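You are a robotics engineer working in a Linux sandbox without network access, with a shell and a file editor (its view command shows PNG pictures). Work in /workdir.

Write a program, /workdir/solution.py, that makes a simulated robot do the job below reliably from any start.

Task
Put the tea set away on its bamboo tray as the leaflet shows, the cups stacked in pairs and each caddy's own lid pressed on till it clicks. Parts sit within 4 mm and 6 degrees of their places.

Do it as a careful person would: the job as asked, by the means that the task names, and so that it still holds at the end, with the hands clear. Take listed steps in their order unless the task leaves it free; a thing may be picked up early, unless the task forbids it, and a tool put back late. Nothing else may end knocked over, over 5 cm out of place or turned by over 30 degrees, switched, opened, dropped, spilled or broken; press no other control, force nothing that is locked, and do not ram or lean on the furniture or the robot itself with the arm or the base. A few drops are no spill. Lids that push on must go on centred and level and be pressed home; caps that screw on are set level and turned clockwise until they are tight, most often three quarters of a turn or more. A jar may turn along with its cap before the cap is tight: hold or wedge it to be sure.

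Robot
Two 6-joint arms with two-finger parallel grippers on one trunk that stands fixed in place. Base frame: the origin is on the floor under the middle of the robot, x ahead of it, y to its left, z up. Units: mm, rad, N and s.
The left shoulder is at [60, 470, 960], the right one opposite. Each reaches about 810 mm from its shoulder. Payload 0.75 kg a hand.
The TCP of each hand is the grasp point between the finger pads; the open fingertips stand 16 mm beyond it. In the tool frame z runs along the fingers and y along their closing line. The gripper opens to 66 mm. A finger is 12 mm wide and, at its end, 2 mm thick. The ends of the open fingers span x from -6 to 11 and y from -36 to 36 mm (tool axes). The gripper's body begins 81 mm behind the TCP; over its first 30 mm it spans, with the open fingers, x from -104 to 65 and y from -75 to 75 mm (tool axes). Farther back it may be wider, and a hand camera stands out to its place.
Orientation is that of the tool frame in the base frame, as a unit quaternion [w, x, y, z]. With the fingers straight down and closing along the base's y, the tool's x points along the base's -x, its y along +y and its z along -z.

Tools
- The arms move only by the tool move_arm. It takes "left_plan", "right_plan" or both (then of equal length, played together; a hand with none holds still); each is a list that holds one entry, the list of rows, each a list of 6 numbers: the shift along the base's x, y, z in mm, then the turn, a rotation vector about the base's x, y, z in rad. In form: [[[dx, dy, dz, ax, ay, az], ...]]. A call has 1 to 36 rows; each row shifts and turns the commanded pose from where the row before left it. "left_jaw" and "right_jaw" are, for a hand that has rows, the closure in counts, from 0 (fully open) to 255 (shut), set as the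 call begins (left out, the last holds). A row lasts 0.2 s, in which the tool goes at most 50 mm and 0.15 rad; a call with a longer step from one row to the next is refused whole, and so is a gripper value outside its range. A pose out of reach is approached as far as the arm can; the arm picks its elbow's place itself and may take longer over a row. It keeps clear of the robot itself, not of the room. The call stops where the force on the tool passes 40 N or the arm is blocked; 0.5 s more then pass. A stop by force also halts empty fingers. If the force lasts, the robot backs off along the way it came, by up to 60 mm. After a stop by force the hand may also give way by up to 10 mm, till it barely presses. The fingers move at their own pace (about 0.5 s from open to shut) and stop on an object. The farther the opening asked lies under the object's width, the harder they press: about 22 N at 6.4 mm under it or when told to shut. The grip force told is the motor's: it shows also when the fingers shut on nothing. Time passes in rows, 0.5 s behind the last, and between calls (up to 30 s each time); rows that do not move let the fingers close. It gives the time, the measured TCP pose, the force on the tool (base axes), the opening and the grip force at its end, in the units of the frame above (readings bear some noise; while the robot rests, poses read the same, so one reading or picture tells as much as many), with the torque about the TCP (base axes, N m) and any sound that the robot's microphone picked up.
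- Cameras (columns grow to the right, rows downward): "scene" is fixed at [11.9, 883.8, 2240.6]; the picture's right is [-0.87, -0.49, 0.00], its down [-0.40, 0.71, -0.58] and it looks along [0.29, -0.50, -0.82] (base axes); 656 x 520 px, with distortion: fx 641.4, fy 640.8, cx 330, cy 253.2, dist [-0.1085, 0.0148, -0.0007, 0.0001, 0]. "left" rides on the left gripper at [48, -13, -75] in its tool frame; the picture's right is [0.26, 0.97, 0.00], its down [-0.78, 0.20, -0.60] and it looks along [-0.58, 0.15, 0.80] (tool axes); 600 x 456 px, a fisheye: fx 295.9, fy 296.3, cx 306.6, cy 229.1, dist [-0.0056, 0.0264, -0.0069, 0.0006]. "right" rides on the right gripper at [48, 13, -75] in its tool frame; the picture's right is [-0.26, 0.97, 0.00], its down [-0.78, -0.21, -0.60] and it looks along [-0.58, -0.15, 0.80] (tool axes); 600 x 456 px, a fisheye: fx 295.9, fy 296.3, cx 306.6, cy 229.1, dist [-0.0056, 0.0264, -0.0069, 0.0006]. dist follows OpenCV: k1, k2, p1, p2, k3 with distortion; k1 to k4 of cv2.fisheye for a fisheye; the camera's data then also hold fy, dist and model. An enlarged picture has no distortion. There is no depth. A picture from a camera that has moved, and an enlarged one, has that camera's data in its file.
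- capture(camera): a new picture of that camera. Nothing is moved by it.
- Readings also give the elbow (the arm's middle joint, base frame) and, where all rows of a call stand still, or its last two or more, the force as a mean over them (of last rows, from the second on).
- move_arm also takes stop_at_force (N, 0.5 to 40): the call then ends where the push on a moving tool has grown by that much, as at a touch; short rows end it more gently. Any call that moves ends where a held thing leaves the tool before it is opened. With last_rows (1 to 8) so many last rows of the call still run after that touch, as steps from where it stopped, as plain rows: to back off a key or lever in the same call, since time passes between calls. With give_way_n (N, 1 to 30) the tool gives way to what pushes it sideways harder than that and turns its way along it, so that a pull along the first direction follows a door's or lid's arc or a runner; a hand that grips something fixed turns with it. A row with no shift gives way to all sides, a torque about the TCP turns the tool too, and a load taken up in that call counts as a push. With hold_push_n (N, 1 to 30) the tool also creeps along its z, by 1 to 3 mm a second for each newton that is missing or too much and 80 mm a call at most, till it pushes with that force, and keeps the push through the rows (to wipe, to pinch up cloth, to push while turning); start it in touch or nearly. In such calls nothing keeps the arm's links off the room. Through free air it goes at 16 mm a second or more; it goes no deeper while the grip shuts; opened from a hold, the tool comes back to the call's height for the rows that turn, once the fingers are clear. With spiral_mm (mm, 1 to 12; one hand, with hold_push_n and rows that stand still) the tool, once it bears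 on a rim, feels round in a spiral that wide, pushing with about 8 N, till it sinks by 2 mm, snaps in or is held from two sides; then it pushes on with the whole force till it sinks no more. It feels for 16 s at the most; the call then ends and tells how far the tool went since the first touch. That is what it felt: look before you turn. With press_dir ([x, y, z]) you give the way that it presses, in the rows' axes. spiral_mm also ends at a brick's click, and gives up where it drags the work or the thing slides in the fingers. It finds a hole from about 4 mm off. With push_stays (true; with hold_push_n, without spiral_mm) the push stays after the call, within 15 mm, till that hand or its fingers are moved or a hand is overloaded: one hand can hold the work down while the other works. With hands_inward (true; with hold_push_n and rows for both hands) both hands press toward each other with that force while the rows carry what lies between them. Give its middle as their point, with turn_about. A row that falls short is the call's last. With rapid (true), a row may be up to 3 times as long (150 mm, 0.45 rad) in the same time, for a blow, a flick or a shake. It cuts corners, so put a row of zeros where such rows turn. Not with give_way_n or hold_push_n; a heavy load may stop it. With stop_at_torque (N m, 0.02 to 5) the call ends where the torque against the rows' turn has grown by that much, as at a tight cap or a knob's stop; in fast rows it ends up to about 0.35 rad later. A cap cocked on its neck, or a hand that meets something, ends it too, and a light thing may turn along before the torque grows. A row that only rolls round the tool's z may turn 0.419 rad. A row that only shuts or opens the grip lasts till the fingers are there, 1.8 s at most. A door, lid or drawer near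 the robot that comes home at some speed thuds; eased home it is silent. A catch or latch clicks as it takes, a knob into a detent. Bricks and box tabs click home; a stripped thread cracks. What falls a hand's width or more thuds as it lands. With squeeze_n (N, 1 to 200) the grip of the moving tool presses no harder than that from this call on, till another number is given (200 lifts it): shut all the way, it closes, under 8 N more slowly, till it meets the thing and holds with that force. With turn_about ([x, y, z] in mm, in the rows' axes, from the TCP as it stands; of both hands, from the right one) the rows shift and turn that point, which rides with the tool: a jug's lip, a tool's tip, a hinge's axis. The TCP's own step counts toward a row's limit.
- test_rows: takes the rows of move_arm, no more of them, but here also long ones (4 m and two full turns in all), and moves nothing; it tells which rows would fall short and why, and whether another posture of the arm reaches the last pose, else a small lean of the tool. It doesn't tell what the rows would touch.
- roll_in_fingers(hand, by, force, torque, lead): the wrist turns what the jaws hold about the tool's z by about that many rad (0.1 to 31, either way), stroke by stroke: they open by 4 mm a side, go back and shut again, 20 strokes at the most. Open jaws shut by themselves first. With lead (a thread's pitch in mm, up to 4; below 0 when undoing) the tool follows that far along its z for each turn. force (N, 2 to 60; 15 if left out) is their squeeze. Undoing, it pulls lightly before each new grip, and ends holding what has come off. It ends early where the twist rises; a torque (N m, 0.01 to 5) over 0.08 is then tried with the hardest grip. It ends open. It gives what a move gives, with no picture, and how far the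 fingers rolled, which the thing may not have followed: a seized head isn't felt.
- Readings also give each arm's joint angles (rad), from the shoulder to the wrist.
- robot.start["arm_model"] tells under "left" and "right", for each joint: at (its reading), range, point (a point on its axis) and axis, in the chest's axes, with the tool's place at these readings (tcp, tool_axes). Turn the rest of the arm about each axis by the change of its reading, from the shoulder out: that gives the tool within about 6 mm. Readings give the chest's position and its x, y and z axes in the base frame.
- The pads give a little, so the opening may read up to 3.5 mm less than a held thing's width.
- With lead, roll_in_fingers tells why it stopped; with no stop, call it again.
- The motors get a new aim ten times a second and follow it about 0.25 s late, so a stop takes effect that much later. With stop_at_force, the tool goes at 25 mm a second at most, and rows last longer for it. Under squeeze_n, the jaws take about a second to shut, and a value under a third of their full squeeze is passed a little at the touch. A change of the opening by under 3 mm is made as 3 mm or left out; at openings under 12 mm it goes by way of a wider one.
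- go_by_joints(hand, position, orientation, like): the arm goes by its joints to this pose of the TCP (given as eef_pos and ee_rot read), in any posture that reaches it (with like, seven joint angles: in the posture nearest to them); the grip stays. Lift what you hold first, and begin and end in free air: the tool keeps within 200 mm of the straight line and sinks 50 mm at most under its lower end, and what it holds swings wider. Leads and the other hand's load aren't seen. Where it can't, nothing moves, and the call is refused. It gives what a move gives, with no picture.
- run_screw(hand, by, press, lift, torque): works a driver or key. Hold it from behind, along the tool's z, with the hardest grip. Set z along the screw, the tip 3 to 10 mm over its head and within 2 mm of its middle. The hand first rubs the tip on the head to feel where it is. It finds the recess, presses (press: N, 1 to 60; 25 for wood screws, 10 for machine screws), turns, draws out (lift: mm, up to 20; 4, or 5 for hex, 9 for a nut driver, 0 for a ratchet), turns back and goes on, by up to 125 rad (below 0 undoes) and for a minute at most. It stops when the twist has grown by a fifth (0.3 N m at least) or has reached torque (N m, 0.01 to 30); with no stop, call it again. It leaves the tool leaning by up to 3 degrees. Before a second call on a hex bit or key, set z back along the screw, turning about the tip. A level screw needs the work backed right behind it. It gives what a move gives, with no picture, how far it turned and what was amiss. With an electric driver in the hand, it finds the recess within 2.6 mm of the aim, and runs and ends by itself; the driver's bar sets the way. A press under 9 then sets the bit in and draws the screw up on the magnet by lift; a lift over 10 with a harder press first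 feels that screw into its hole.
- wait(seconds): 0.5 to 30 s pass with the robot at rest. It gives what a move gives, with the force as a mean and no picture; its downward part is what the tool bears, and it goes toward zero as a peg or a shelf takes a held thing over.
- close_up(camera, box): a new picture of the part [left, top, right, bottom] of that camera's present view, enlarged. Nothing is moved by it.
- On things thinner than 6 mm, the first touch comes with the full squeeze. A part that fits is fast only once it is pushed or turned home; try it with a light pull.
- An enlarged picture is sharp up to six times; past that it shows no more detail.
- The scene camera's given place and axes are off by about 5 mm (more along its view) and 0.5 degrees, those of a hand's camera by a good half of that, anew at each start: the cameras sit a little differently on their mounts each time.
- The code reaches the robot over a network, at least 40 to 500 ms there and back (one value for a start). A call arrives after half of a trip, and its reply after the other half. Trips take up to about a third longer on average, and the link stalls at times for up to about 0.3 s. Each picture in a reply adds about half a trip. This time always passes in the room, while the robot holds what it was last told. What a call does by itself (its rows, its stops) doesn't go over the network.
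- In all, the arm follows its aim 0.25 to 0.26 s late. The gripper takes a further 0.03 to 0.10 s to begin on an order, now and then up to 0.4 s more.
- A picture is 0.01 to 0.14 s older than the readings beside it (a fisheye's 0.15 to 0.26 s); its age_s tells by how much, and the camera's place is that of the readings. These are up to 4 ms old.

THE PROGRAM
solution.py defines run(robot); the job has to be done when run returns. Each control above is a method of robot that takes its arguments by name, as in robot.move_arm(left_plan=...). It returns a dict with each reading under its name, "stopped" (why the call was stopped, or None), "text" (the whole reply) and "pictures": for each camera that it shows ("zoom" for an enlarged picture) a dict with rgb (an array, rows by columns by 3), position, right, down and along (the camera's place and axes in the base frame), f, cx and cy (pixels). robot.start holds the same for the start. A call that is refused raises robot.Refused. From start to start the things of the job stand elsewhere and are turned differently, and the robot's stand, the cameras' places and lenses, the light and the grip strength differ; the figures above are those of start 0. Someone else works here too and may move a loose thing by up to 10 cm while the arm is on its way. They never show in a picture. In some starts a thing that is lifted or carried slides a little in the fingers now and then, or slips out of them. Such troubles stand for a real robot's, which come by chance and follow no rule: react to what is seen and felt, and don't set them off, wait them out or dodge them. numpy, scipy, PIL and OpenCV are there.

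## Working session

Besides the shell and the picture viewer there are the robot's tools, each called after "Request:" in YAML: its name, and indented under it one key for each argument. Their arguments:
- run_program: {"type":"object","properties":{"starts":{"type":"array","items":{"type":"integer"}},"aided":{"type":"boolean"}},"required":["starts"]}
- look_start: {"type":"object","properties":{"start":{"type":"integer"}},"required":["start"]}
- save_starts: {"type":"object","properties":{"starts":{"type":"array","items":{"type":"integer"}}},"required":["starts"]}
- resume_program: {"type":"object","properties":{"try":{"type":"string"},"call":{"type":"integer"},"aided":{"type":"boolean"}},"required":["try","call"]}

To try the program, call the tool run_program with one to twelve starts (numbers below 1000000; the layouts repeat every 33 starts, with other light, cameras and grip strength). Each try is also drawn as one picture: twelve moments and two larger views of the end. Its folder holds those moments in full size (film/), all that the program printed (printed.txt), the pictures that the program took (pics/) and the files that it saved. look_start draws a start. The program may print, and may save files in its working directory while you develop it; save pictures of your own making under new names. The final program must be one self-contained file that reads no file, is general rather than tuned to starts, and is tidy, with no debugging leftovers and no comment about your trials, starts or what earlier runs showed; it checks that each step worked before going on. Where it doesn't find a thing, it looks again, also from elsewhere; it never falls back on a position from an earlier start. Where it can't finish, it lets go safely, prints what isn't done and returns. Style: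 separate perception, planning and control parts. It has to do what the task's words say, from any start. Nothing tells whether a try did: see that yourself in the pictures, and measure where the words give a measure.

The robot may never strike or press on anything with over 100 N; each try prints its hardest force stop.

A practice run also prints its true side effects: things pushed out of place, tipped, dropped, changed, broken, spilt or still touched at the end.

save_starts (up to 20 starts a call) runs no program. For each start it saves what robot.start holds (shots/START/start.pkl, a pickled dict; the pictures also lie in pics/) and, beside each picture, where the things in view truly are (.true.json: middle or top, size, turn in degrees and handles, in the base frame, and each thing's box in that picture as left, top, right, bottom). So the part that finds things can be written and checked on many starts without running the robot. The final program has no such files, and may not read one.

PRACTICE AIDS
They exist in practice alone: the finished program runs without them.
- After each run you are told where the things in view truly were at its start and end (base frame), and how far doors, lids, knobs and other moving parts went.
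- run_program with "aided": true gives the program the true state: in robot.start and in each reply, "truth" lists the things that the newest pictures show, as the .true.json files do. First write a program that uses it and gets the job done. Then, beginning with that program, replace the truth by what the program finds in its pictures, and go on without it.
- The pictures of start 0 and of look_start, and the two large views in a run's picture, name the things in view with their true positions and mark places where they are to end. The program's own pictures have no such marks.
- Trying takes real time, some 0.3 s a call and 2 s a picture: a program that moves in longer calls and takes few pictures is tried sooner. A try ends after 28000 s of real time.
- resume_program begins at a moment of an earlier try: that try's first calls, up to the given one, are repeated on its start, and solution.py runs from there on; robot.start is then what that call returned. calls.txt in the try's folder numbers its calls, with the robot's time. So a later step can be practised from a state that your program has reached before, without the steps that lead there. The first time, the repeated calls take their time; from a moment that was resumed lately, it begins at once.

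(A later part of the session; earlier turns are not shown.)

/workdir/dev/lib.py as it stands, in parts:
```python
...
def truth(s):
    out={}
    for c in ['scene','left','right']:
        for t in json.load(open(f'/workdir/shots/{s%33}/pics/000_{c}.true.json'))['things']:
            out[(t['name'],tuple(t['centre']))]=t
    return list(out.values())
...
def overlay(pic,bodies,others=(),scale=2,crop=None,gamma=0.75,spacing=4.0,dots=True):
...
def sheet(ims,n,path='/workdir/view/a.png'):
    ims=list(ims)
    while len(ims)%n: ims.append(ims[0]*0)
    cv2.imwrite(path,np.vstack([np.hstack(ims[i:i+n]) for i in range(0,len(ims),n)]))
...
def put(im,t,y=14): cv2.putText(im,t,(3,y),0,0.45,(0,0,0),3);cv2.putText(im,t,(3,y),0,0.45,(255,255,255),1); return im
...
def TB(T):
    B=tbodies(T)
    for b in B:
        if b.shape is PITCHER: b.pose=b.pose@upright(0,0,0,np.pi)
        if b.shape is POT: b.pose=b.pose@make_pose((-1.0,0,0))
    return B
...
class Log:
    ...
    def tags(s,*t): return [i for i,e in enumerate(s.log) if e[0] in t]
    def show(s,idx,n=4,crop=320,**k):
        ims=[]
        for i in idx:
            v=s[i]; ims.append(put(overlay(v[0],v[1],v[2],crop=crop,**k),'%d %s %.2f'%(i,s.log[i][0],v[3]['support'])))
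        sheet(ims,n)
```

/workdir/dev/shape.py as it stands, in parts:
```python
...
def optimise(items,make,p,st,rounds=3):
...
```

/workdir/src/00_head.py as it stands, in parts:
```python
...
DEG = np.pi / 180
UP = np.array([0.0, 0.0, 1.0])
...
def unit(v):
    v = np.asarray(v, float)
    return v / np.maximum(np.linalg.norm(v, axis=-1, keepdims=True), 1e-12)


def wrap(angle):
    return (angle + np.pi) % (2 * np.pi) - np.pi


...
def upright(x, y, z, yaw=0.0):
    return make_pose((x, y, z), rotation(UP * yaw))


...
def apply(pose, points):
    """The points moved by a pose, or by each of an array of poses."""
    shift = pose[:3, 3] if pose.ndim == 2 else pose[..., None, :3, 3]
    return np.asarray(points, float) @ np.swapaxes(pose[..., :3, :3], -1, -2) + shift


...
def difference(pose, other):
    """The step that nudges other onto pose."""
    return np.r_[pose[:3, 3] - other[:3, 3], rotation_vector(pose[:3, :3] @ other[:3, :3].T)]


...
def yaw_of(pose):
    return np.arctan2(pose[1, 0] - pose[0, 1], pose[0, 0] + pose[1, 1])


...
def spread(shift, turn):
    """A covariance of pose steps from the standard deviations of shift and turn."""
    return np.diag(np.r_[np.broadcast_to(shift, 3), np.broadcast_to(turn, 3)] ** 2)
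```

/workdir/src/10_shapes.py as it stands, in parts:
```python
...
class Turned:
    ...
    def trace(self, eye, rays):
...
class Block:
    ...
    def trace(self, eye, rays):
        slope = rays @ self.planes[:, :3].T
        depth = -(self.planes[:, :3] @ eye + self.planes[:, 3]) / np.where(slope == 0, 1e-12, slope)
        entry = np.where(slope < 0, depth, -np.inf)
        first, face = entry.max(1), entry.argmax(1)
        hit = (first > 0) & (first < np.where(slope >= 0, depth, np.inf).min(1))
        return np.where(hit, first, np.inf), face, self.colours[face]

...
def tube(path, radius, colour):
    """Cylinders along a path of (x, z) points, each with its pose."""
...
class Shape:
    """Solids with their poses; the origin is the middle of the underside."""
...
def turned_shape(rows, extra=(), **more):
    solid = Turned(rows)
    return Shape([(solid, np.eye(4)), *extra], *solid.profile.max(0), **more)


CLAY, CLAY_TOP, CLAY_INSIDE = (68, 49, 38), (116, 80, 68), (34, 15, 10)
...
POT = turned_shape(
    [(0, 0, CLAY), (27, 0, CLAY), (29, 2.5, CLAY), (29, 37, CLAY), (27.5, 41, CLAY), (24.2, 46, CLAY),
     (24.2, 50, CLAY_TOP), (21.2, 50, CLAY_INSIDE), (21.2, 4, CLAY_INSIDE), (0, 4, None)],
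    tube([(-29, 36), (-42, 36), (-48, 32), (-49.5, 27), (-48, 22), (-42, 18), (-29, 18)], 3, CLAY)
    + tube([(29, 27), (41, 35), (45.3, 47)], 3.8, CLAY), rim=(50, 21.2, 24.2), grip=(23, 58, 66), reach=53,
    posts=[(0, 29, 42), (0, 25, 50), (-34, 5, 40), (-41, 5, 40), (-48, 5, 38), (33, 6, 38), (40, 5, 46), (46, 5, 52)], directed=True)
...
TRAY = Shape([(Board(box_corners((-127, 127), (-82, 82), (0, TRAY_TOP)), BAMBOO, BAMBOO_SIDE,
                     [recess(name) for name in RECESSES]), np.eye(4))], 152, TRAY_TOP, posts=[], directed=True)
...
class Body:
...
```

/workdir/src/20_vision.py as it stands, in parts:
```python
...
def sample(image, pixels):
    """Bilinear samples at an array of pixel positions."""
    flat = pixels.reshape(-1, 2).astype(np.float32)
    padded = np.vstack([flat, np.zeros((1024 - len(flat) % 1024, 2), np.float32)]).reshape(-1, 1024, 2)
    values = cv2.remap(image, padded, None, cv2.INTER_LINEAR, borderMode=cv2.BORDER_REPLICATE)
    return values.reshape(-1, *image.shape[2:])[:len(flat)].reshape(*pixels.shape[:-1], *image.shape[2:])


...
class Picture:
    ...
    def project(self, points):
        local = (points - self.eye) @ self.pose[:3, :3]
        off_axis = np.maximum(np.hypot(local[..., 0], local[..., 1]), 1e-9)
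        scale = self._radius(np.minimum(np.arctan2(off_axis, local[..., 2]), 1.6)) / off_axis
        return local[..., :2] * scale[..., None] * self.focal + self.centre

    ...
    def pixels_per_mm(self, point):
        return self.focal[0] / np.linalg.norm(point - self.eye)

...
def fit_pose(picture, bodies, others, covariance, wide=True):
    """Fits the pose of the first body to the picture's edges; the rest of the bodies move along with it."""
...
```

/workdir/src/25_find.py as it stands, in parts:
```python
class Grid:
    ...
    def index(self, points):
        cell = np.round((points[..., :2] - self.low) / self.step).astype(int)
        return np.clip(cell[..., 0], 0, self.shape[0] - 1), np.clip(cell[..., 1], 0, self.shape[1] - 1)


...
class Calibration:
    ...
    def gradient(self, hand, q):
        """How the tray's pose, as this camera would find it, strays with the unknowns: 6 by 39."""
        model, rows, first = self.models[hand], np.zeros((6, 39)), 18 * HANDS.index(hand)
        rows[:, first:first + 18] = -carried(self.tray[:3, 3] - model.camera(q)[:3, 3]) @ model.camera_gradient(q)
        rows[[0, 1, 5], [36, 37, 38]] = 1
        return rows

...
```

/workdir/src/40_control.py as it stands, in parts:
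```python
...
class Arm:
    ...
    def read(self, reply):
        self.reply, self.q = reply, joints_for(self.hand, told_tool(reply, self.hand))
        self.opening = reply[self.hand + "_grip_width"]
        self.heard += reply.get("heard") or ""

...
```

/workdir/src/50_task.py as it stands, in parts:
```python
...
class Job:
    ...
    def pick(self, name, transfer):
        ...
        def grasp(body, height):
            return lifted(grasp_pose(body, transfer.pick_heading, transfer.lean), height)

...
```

View /workdir/view/a.png

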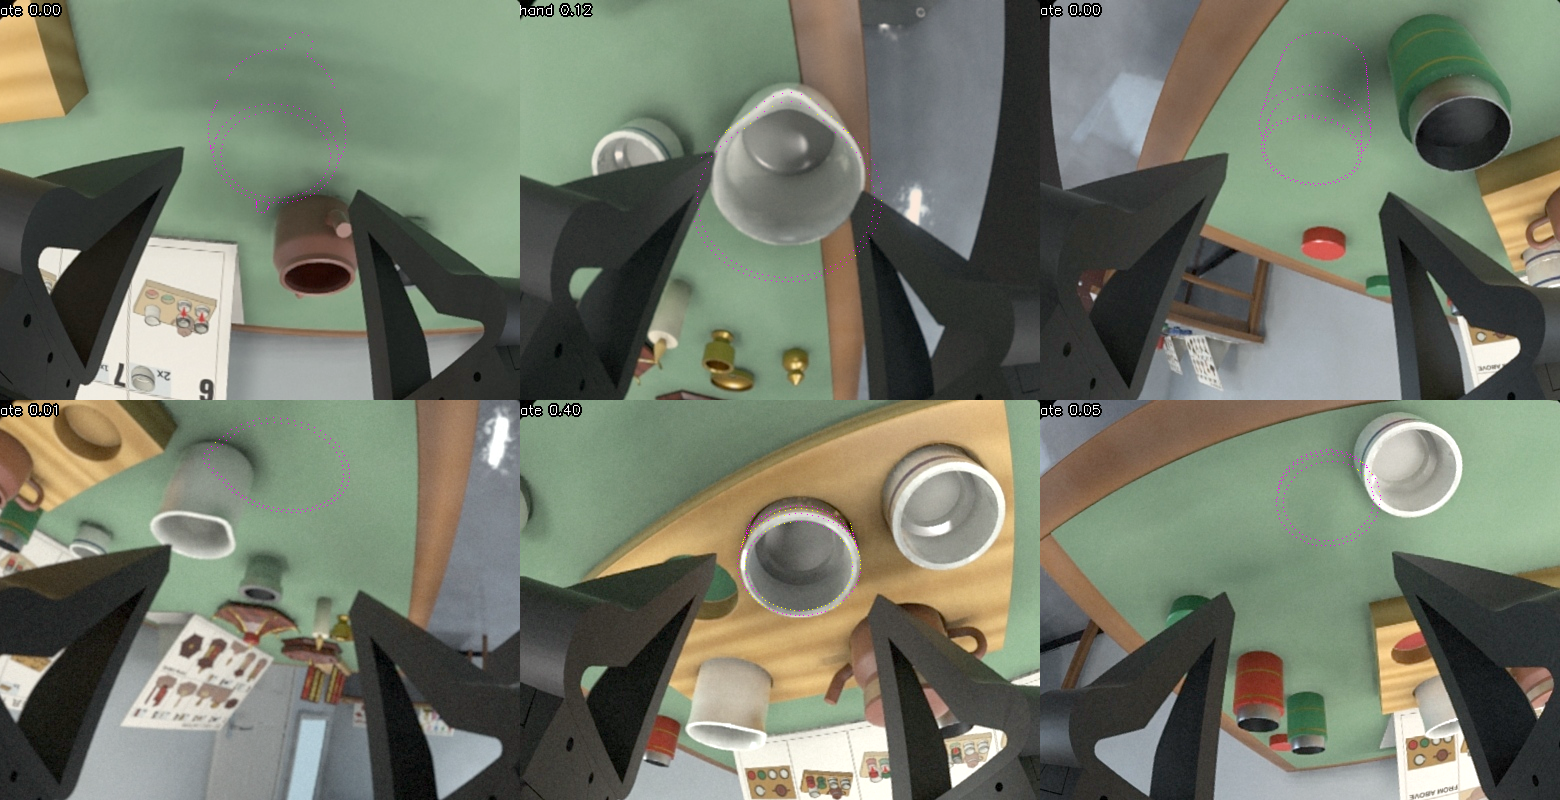

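```bash
cd /workdir && sed -n '88,150p' runs/017_start8/notes.txt | grep -v "in hand\|^[0-9]* #[0-9]* tray" | cut -d' ' -f1,3- | cut -c1-100; grep -n "plan\|entered" runs/017_start8/notes.txt | tail -14| cut -d' ' -f1,3- | cut -c1-80; cat > dev/t30.py <<'E'
exec(open('/workdir/dev/lib.py').read())
L=Log('017_start8'); ims=[]
idx=[i for i in L.tags('seated','locate','in hand') if 104<i<145]; print([(i,L.log[i][0]) for i in idx])
L.show(idx[-12:],6,crop=260)
E
python dev/t30.py
```

```text
87 entered [1.1 -0.9 -2.9 | -0.4 -0.3 0.1]
88 lowered [0.7 -0.2 -0.4 | -0.2 -0.2 0.3]
90 seated sup 0.61 n 130 [1.2 1.4 -1.7 | 0.2 0.6 0.0]
91 plan outer cup left lean 0 cost 3.2 goal [452.  88. 750.]
92 locate sup 0.82 n 155 [-0.3 0.3 -0.3 | 0.0 0.0 0.0] 0
93 locate sup 0.81 n 190 [0.3 -0.3 0.4 | 0.0 0.0 0.0] 0
94 grasp [-0.6 0.9 -1.2 | -0.4 -0.3 0.2]
95 closed 45.3 26.0
99 hover [-0.5 -0.4 -0.1 | 0.1 0.1 0.1]
102 hover [-0.2 -0.1 -0.5 | 0.3 0.1 -0.1]
103 entered [0.7 0.1 -5.7 | -0.0 -0.0 -0.2]
104 lowered [0.4 0.1 1.4 | -0.0 -0.0 -0.1]
106 seated sup 0.76 n 205 [0.1 0.1 0.1 | -0.2 -0.1 -0.0]
107 plan inner cup left lean 10 cost 3.7 goal [453.  26. 750.]
108 locate sup 0.81 n 164 [-0.6 0.2 -0.4 | 0.0 0.0 -0.0] 0
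109 locate sup 0.82 n 204 [-0.5 -0.9 0.9 | 0.0 0.0 0.0] 0
110 grasp [0.4 -0.2 0.9 | 0.1 -0.1 0.1]
111 closed 44.6 26.1
115 hover [0.5 -0.1 1.6 | -0.2 -0.4 0.1]
118 hover [-0.1 -0.4 -1.4 | 0.1 -0.1 0.0]
119 entered [0.6 -0.8 -3.8 | -0.2 -0.1 0.0]
120 lowered [1.1 -1.4 8.0 | -0.3 -0.2 -0.2]
121 borne 2 [0.9 -1.2 7.9 | -0.3 -0.2 -0.2]
122 borne 4 [0.6 -0.8 7.0 | -0.3 -0.1 -0.3]
123 borne 6 [-2.4 1.1 3.2 | 0.1 0.4 -0.4]
125 seated sup 0.57 n 190 [-0.8 -0.7 3.8 | 2.4 -2.2 0.0]
126 plan inner cup left lean 10 cost 4.1 goal [453.  26. 750.]
127 locate sup 0.58 n 171 [-0.6 -0.3 0.2 | -0.1 -0.1 -0.0] 0
128 locate sup 0.40 n 232 [-0.8 0.8 1.9 | -0.1 -0.4 -0.0] 0
129 mishap the inner cup is not where it was
130 stock ['inner top cup']
131 stock ['inner top cup']
132 stock ['inner top cup']
133 plan inner cup right lean 20 cost 4.2 goal [453.  26. 750.]
134 locate sup 0.82 n 182 [1.5 0.6 0.1 | 0.0 0.0 -0.0] 0
135 locate sup 0.86 n 223 [-2.4 -0.7 -1.7 | 0.0 0.0 0.0] 0
136 grasp [-0.8 0.1 0.8 | 0.2 0.1 0.2]
137 closed 44.6 25.7
141 hover [0.0 -0.9 -0.6 | -0.3 -0.3 -0.1]
144 hover [1.5 1.4 4.6 | 1.3 -1.0 0.2]
145 entered [1.7 1.6 7.6 | 0.9 -0.6 0.0]
148 hover [1.1 1.2 5.2 | 0.9 -0.8 0.0]
149 entered [1.7 2.3 7.9 | 0.9 -0.9 0.0]
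92:91 plan outer cup left lean 0 cost 3.2 goal [452.  88. 750.]
104:103 entered [0.7 0.1 -5.7 | -0.0 -0.0 -0.2]
108:107 plan inner cup left lean 10 cost 3.7 goal [453.  26. 750.]
120:119 entered [0.6 -0.8 -3.8 | -0.2 -0.1 0.0]
127:126 plan inner cup left lean 10 cost 4.1 goal [453.  26. 750.]
134:133 plan inner cup right lean 20 cost 4.2 goal [453.  26. 750.]
146:145 entered [1.7 1.6 7.6 | 0.9 -0.6 0.0]
150:149 entered [1.7 2.3 7.9 | 0.9 -0.9 0.0]
154:153 entered [3.1 4.2 8.0 | 1.0 -1.1 0.1]
158:157 entered [4.2 4.3 7.4 | 0.9 -0.9 0.2]
162:161 entered [2.3 4.0 7.4 | 1.0 -1.0 0.0]
166:165 entered [3.6 2.9 7.9 | 1.2 -0.8 -0.2]
170:169 entered [2.0 3.0 7.6 | 1.1 -1.0 -0.2]
174:173 entered [1.8 3.2 7.6 | 0.6 -0.6 0.2]
[(106, 'seated'), (108, 'locate'), (109, 'locate'), (112, 'in hand'), (113, 'in hand'), (116, 'in hand'), (125, 'seated'), (127, 'locate'), (128, 'locate'), (134, 'locate'), (135, 'locate'), (138, 'in hand'), (139, 'in hand'), (142, 'in hand')]
```

View /workdir/view/a.png

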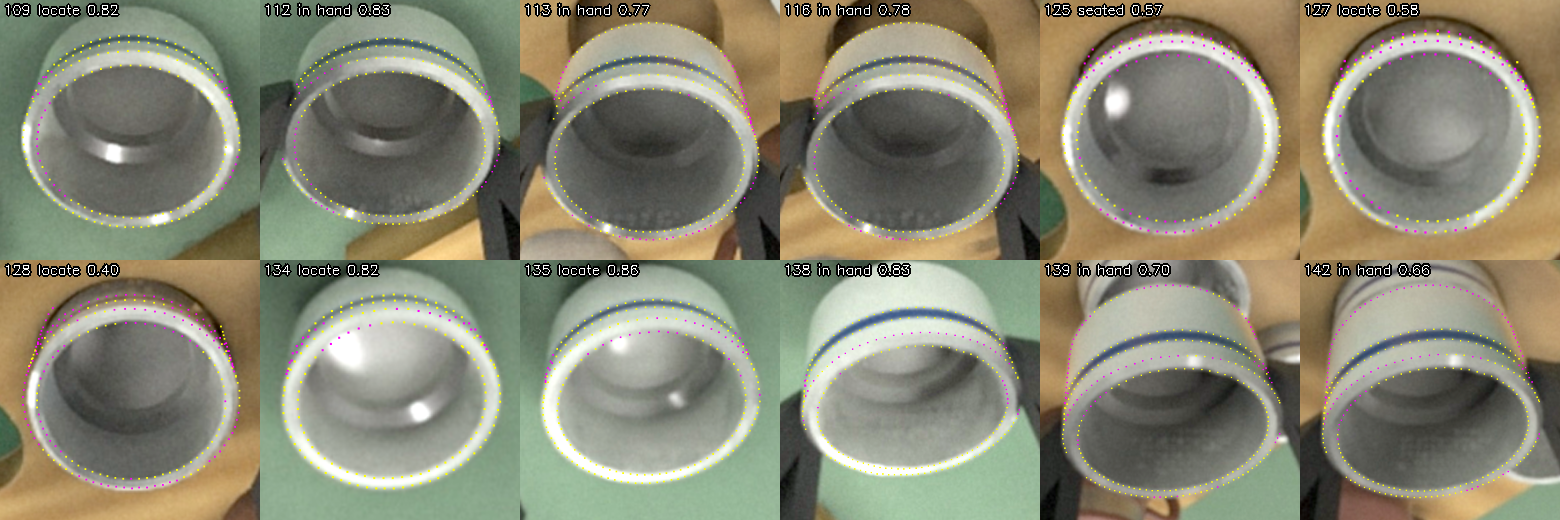

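```bash
cd /workdir && cat > dev/t31.py <<'E'
exec(open('/workdir/dev/lib.py').read())
ims=[]
for s in (0,1,3,4,6,7,8,9):
    L=Log('017_start%d'%s); i=L.tags('seated')[0]; v=L[i]
    pl=[j for j in L.tags('plan') if j<i][-1]; t=L.log[pl][2][1]
    hs=[j for j in L.tags('in hand') if pl<j<i]
    print(s,t['hand'],'lean %.0f head %.0f'%(t['lean']/DEG,t['pick_heading']/DEG),'inhand dyaw',[round(float(L.log[j][2][4][5]/DEG),1) for j in hs],'seated',(L.log[i][2][4]/[1,1,1,DEG,DEG,DEG]).round(1),'%.2f'%v[3]['support'])
    if s in (1,3,6,7):
        for j in (hs[-1],i):
            v=L[j]; ims.append(put(overlay(v[0],v[1],v[2],crop=380,scale=3,spacing=3),'%d %s %.2f'%(s,L.log[j][0],v[3]['support'])))
sheet(ims,4)
E
python dev/t31.py
```

```text
0 left lean 35 head 30 inhand dyaw [-0.2, -0.0, 0.0] seated [-0.2 -0.2 -0.1 -0.2  0.1 -3.5] 0.58
1 left lean 30 head 24 inhand dyaw [-0.6, -0.7, -0.0] seated [ 0.5  0.  -0.4 -0.4 -0.   5. ] 0.52
3 left lean 25 head 30 inhand dyaw [-1.6, -0.3, 0.1] seated [ 0.3  0.4 -0.7 -0.1  0.1  4.8] 0.61
4 left lean 40 head 174 inhand dyaw [0.0, -0.0, 0.0] seated [-0.6  0.1 -0.6  0.1  0.  -1.6] 0.75
6 left lean 25 head 24 inhand dyaw [-1.2, -0.0, -0.3] seated [ 0.4 -0.1 -0.5 -0.2 -0.   4.3] 0.61
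7 left lean 20 head 30 inhand dyaw [-1.2, 0.2, 0.1] seated [ 0.2  1.3 -1.2  0.6  0.1  2.2] 0.58
8 left lean 20 head 24 inhand dyaw [-2.4, 1.3, 0.1] seated [ 0.  -0.1 -0.4 -0.2  0.4  2.4] 0.67
9 right lean 40 head 156 inhand dyaw [-0.2, -0.3, 0.0, 0.0] seated [ 0.2  0.2 -0.1  0.2 -0.3  0.4] 0.72
```

View /workdir/view/a.png

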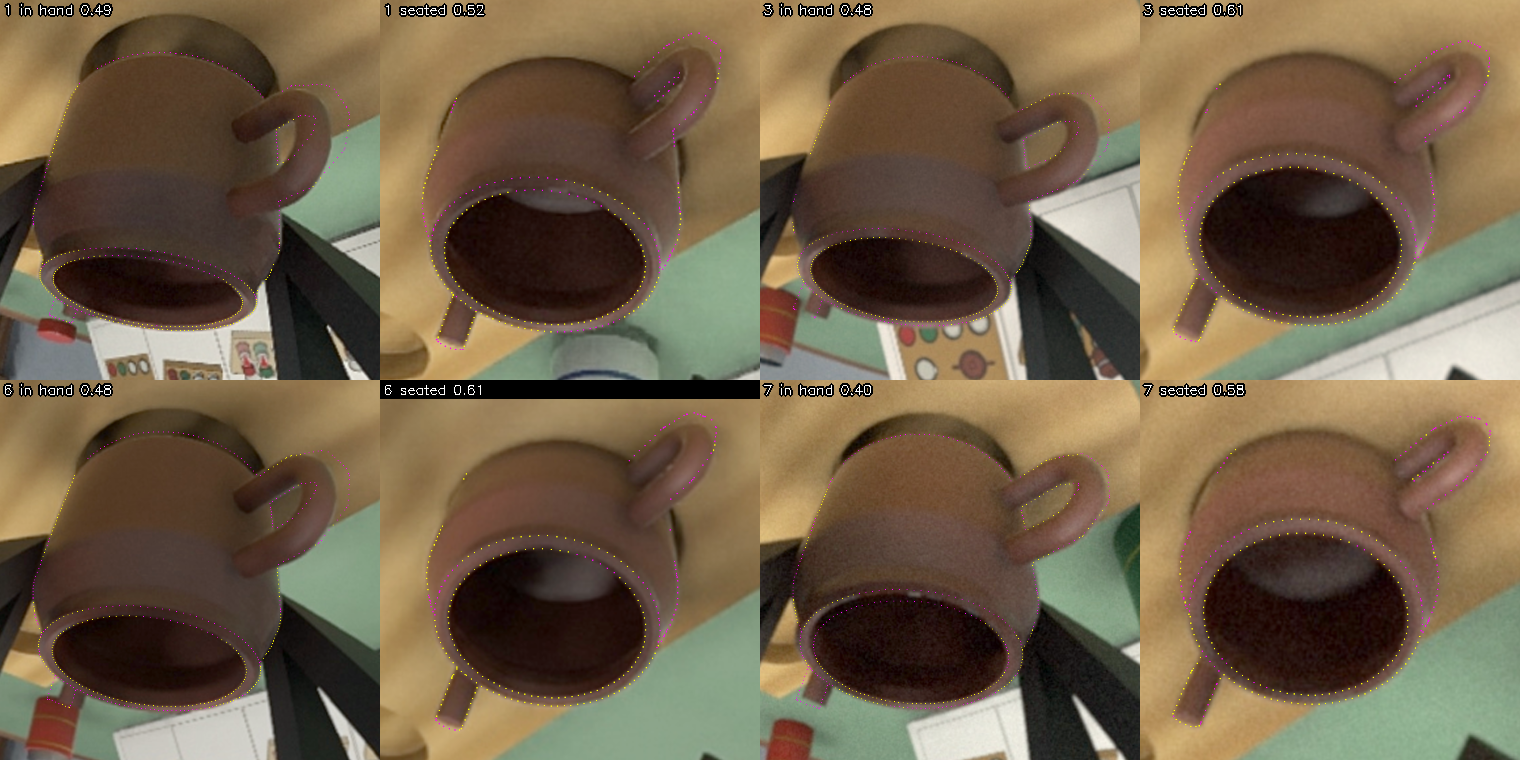

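```bash
cd /workdir && cat > dev/t32.py <<'E'
exec(open('/workdir/dev/shape.py').read())
from scipy.optimize import least_squares
items=[]; final={0:-94+91,1:6,3:6,4:0,6:6,7:5,9:1}
for s in (0,1,3,4,6,7,8,9):
    L=Log('017_start%d'%s); T=TB(truth(s)); tray=L[L.tags('stock')[0]][1][0].pose
    g=yaw_of(tray)-yaw_of([b for b in T if b.shape is TRAY][0].pose); yaw=yaw_of([b for b in T if b.shape is POT][0].pose)+g
    i1=L.tags('seated')[0]; c0=L.tags('closed')[0]
    for i in L.tags('locate'):
        if i<c0 and L.log[i][2][3]['support']>0.4 and not (s==0 and i>3):
            v=L[i]; print(s,'locate yaw err %.1f'%(wrap(yaw_of(v[1][0].pose)-yaw)/DEG)); v[1][0].pose=upright(*v[1][0].position,yaw); items.append(('fixed','pot',v))
    if s in final:
        v=L[i1]; v[1][0].pose=upright(*v[1][0].position,yaw_of(L[i1-1][1][0].pose)+final[s]*DEG); items.append(('fixed','pot',v))
    items.append(('in hand','pot',L[[j for j in L.tags('in hand') if j<i1][0]]))
def make(p):
    m=(p['z0']+p['z1'])/2; h=(p['z1']-p['z0'])/2
    arc=[(-p['a']-(p['e']-p['a'])*np.sin(t),m+h*np.cos(t)) for t in np.linspace(0,np.pi,5)]
    return turned_shape([(0, 0, CLAY), (27, 0, CLAY), (p['R'], 2.5, CLAY), (p['R'], p['zb'], CLAY), (p['r2'], p['z2'], CLAY), (p['rn'], p['zn'], CLAY),
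     (p['rn'], 50, CLAY_TOP), (p['ri'], 50, CLAY_INSIDE), (p['ri'], 4, CLAY_INSIDE), (0, 4, None)],
     tube([(-28,p['z1'])]+arc+[(-28,p['z0'])],p['hr'],CLAY)+tube([(28,p['s0']),(p['x1'],p['s1']),(p['x2'],p['s2'])],p['sr'],CLAY),reach=53,directed=True)
def refit(item,shape,wide=False):
    t,n,v=item
    cov=spread((1.0,1.0,0.6),(0.004,0.004,0.006)) if t=='fixed' else spread(1.0,(0.015,0.015,0.04))
    return fit_pose(v[0],[Body(shape,v[1][0].pose)],v[2],cov,wide=False)
p=dict(z0=18,z1=36,a=38,e=46.5,hr=3,s0=27,x1=41,s1=35,x2=45,s2=47,sr=3.8,R=29,zb=35,r2=27.5,z2=41,rn=24.2,zn=46,ri=21.2)
p=optimise(items,make,p,dict(e=.7,a=1,z0=.7,z1=.7,hr=.25,x2=.7,s2=.7,x1=1,s1=1,sr=.25,R=.2,zb=1.5,r2=.4,rn=.2,zn=1,ri=.2),3)
S=make(p); show(items[1::3][:8],S)
for it in items:
    if it[0]=='fixed': v=it[2]; f=fit_pose(v[0],[Body(S,v[1][0].pose)],v[2],spread((1.5,1.5,1),(.01,.01,.06))); print('%.1f'%(difference(f.pose,v[1][0].pose)[5]/DEG),end=' ')
E
time python dev/t32.py
```

```text
0 locate yaw err 0.2
1 locate yaw err -0.6
1 locate yaw err -4.4
3 locate yaw err -3.4
3 locate yaw err -4.3
4 locate yaw err 0.1
4 locate yaw err -0.2
6 locate yaw err 0.3
6 locate yaw err -2.8
7 locate yaw err -1.6
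7 locate yaw err -3.5
8 locate yaw err -0.8
8 locate yaw err 4.0
9 locate yaw err 3.0
9 locate yaw err -0.6
9 locate yaw err -0.5
start 0.63
{'z0': 18.7, 'z1': 36, 'a': 38, 'e': 47.2, 'hr': 3, 's0': 27, 'x1': 41, 's1': 35, 'x2': 45, 's2': 46.3, 'sr': 4.05, 'R': 29.2, 'zb': 35, 'r2': 27.1, 'z2': 41, 'rn': 24.6, 'zn': 46, 'ri': 21.2} 0.655
{'z0': 18.7, 'z1': 36, 'a': 38, 'e': 47.9, 'hr': 3, 's0': 27, 'x1': 41, 's1': 35, 'x2': 45, 's2': 46.3, 'sr': 4.05, 'R': 29.4, 'zb': 35, 'r2': 27.1, 'z2': 41, 'rn': 24.6, 'zn': 45, 'ri': 21.2} 0.663
{'z0': 18.7, 'z1': 36, 'a': 38, 'e': 47.9, 'hr': 3, 's0': 27, 'x1': 41, 's1': 35, 'x2': 45, 's2': 46.3, 'sr': 4.05, 'R': 29.4, 'zb': 35, 'r2': 27.1, 'z2': 41, 'rn': 24.6, 'zn': 45, 'ri': 21.2} 0.663
0.2 -3.2 -0.7 -3.0 -0.9 -1.2 -3.2 -1.1 -2.4 0.0 0.0 0.2 -0.1 -1.5 -1.0 -1.0 -2.0 -0.6 -1.3 3.4 -0.5 -0.4 -0.9 
real	2m51.899s
user	2m51.420s
sys	0m0.723s
```

View /workdir/view/a.png

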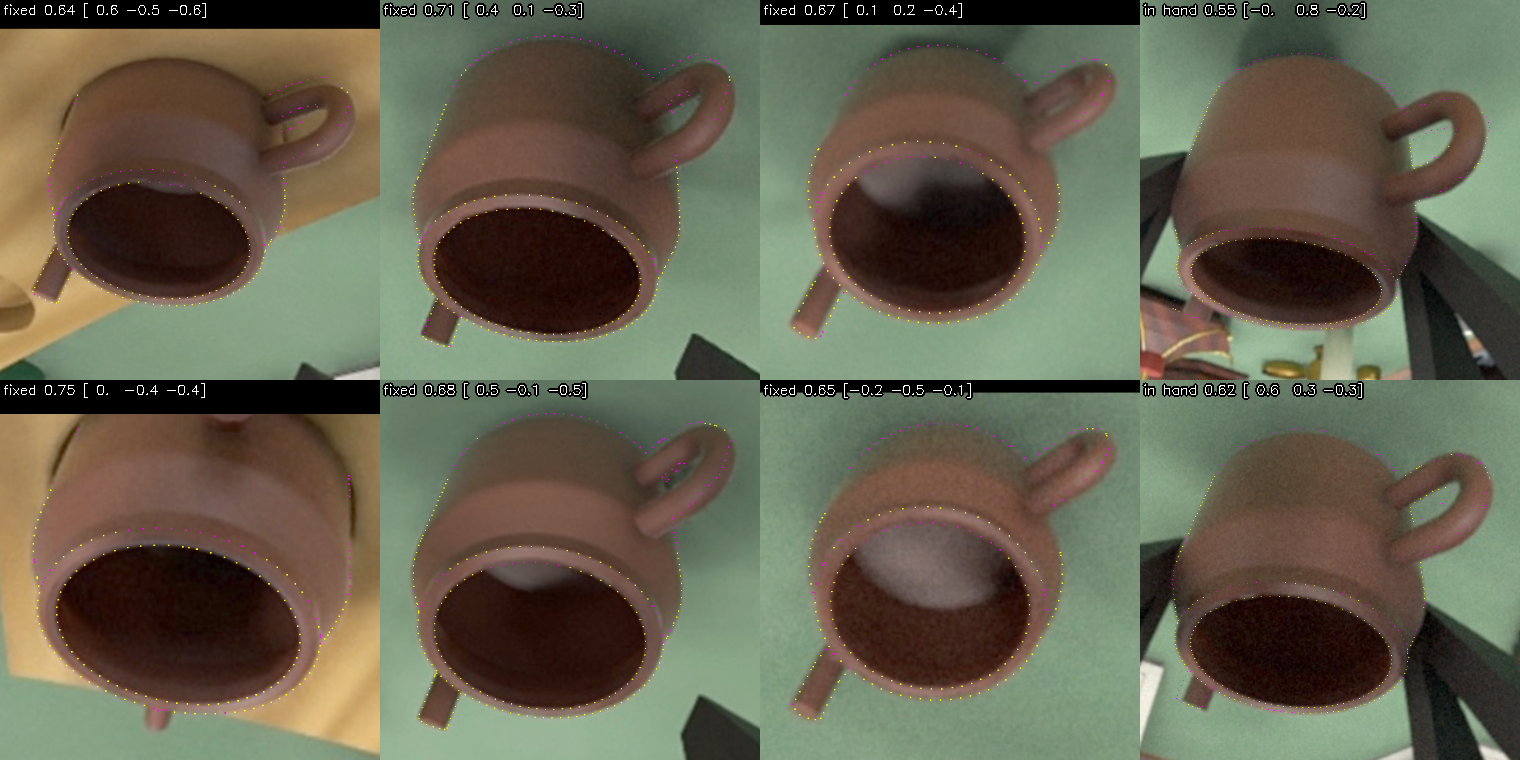

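```bash
cd /workdir && cat > dev/t33.py <<'E'
src=open('/workdir/dev/t32.py').read()
exec(src[:src.index("p=dict(z0")].replace("print(s,'locate yaw err %.1f'%(wrap(yaw_of(v[1][0].pose)-yaw)/DEG));",""))
from scipy.optimize import minimize
p={'z0': 18.7, 'z1': 36, 'a': 38, 'e': 47.9, 'hr': 3, 's0': 27, 'x1': 41, 's1': 35, 'x2': 45, 's2': 46.3, 'sr': 4.05, 'R': 29.1, 'zb': 35, 'r2': 27.1, 'z2': 41, 'rn': 24.4, 'zn': 45, 'ri': 21.2}
S=make(p); body=Shape(S.solids[:1],29,50,directed=True)
views=[]
for it in items:
    if it[0]=='fixed':
        f=refit(it,body); pic=it[2][0]; c=cv2.GaussianBlur(pic.rgb,(0,0),0.8); red=(c[...,0]-c[...,1])/(c[...,0]+c[...,1]+20)-0.6*(c[...,1]-c[...,2])/(c[...,1]+c[...,2]+20)
        views.append((pic,f.pose,np.float32(red)))
def outline(path,r,pic,pose):
    P=apply(pose,np.c_[path[:,0],0*path[:,0],path[:,1]]); t=unit(np.gradient(P,axis=0)); n=unit(np.cross(t,P-pic.eye))
    return np.vstack([P+r[:,None]*n,P-r[:,None]*n]),np.vstack([n,-n])
def hpath(x):
    z0,z1,a,e,r=x; t=np.linspace(0,np.pi,15); m=(z0+z1)/2;h=(z1-z0)/2
    return np.vstack([np.c_[np.linspace(-31,-a,5,endpoint=False),[z1]*5],np.c_[-a-(e-a)*np.sin(t),m+h*np.cos(t)],np.c_[np.linspace(-a,-31,6)[1:],[z0]*5]]),np.full(25,r)
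def spath(x):
    x1,s1,x2,s2,r0,r1=x; t=np.linspace(0,1,12)[:,None]
    return np.array([x1,s1])*(1-t)+np.array([x2,s2])*t, r0+(r1-r0)*t[:,0]
def cost(x,fn,d):
    path,r=fn(x); tot=[]
    for pic,pose,red in views:
        P,n=outline(path,r,pic,pose)
        free=trace([Body(body,pose),*pic.fingers],pic.eye,unit(P+d*n-pic.eye))[1]<0
        a=sample(red,pic.project(P-d*n)); b=sample(red,pic.project(P+d*n)); tot.append((np.tanh((a-b)/0.15)*free).mean())
    return -np.mean(tot)
x=np.array([19,37,38,47,3.])
for d in (1.2,0.6): r=minimize(cost,x,(hpath,d),method='Nelder-Mead',options=dict(initial_simplex=np.vstack([x,x+np.diag([1.5,1.5,2,-1.5,.4])]),xatol=.05,fatol=1e-4)); x=r.x; print(x,r.fun)
y=np.array([45,46.3,4.,4.])
fn=lambda y:(np.array([y[0],36.])*(1-np.linspace(0,1,12)[:,None])+np.array([y[1],46.])*np.linspace(0,1,12)[:,None],np.linspace(y[2],y[3],12))
y=np.array([41.3,45,4,4.])
for d in (1.2,0.6): r=minimize(cost,y,(fn,d),method='Nelder-Mead',options=dict(initial_simplex=np.vstack([y,y+np.diag([1.5,1.5,.5,.5])]),xatol=.05,fatol=1e-4)); y=r.x; print(y,r.fun)
ims=[]
for pic,pose,red in views[::3][:8]:
    c=pic.project(apply(pose,(-40,0,28))); k=380/(42*pic.pixels_per_mm(pose[:3,3]+28*UP))
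    M=np.array([[k,0,190-k*c[0]],[0,k,190-k*c[1]]]); im=cv2.warpAffine(np.clip(pic.rgb[...,::-1]*1.5,0,255).astype('uint8'),M,(380,380),flags=cv2.INTER_CUBIC)
    for q in pic.project(outline(*hpath(x),pic,pose)[0]): cv2.circle(im,tuple(np.int32((M@[*q,1]).round())),1,(0,255,255),-1)
    ims.append(im)
sheet(ims,4)
E
time python dev/t33.py
```

```text
[23.71 42.04 42.   48.85  2.44] -0.4598522484302521
[23.74 41.66 42.3  48.67  2.52] -0.34274283051490784
[41.58 46.97  3.66  3.6 ] -0.6926567554473877
[41.93 46.56  3.46  3.69] -0.4962105453014374
real	0m7.969s
user	0m7.706s
sys	0m0.476s
```

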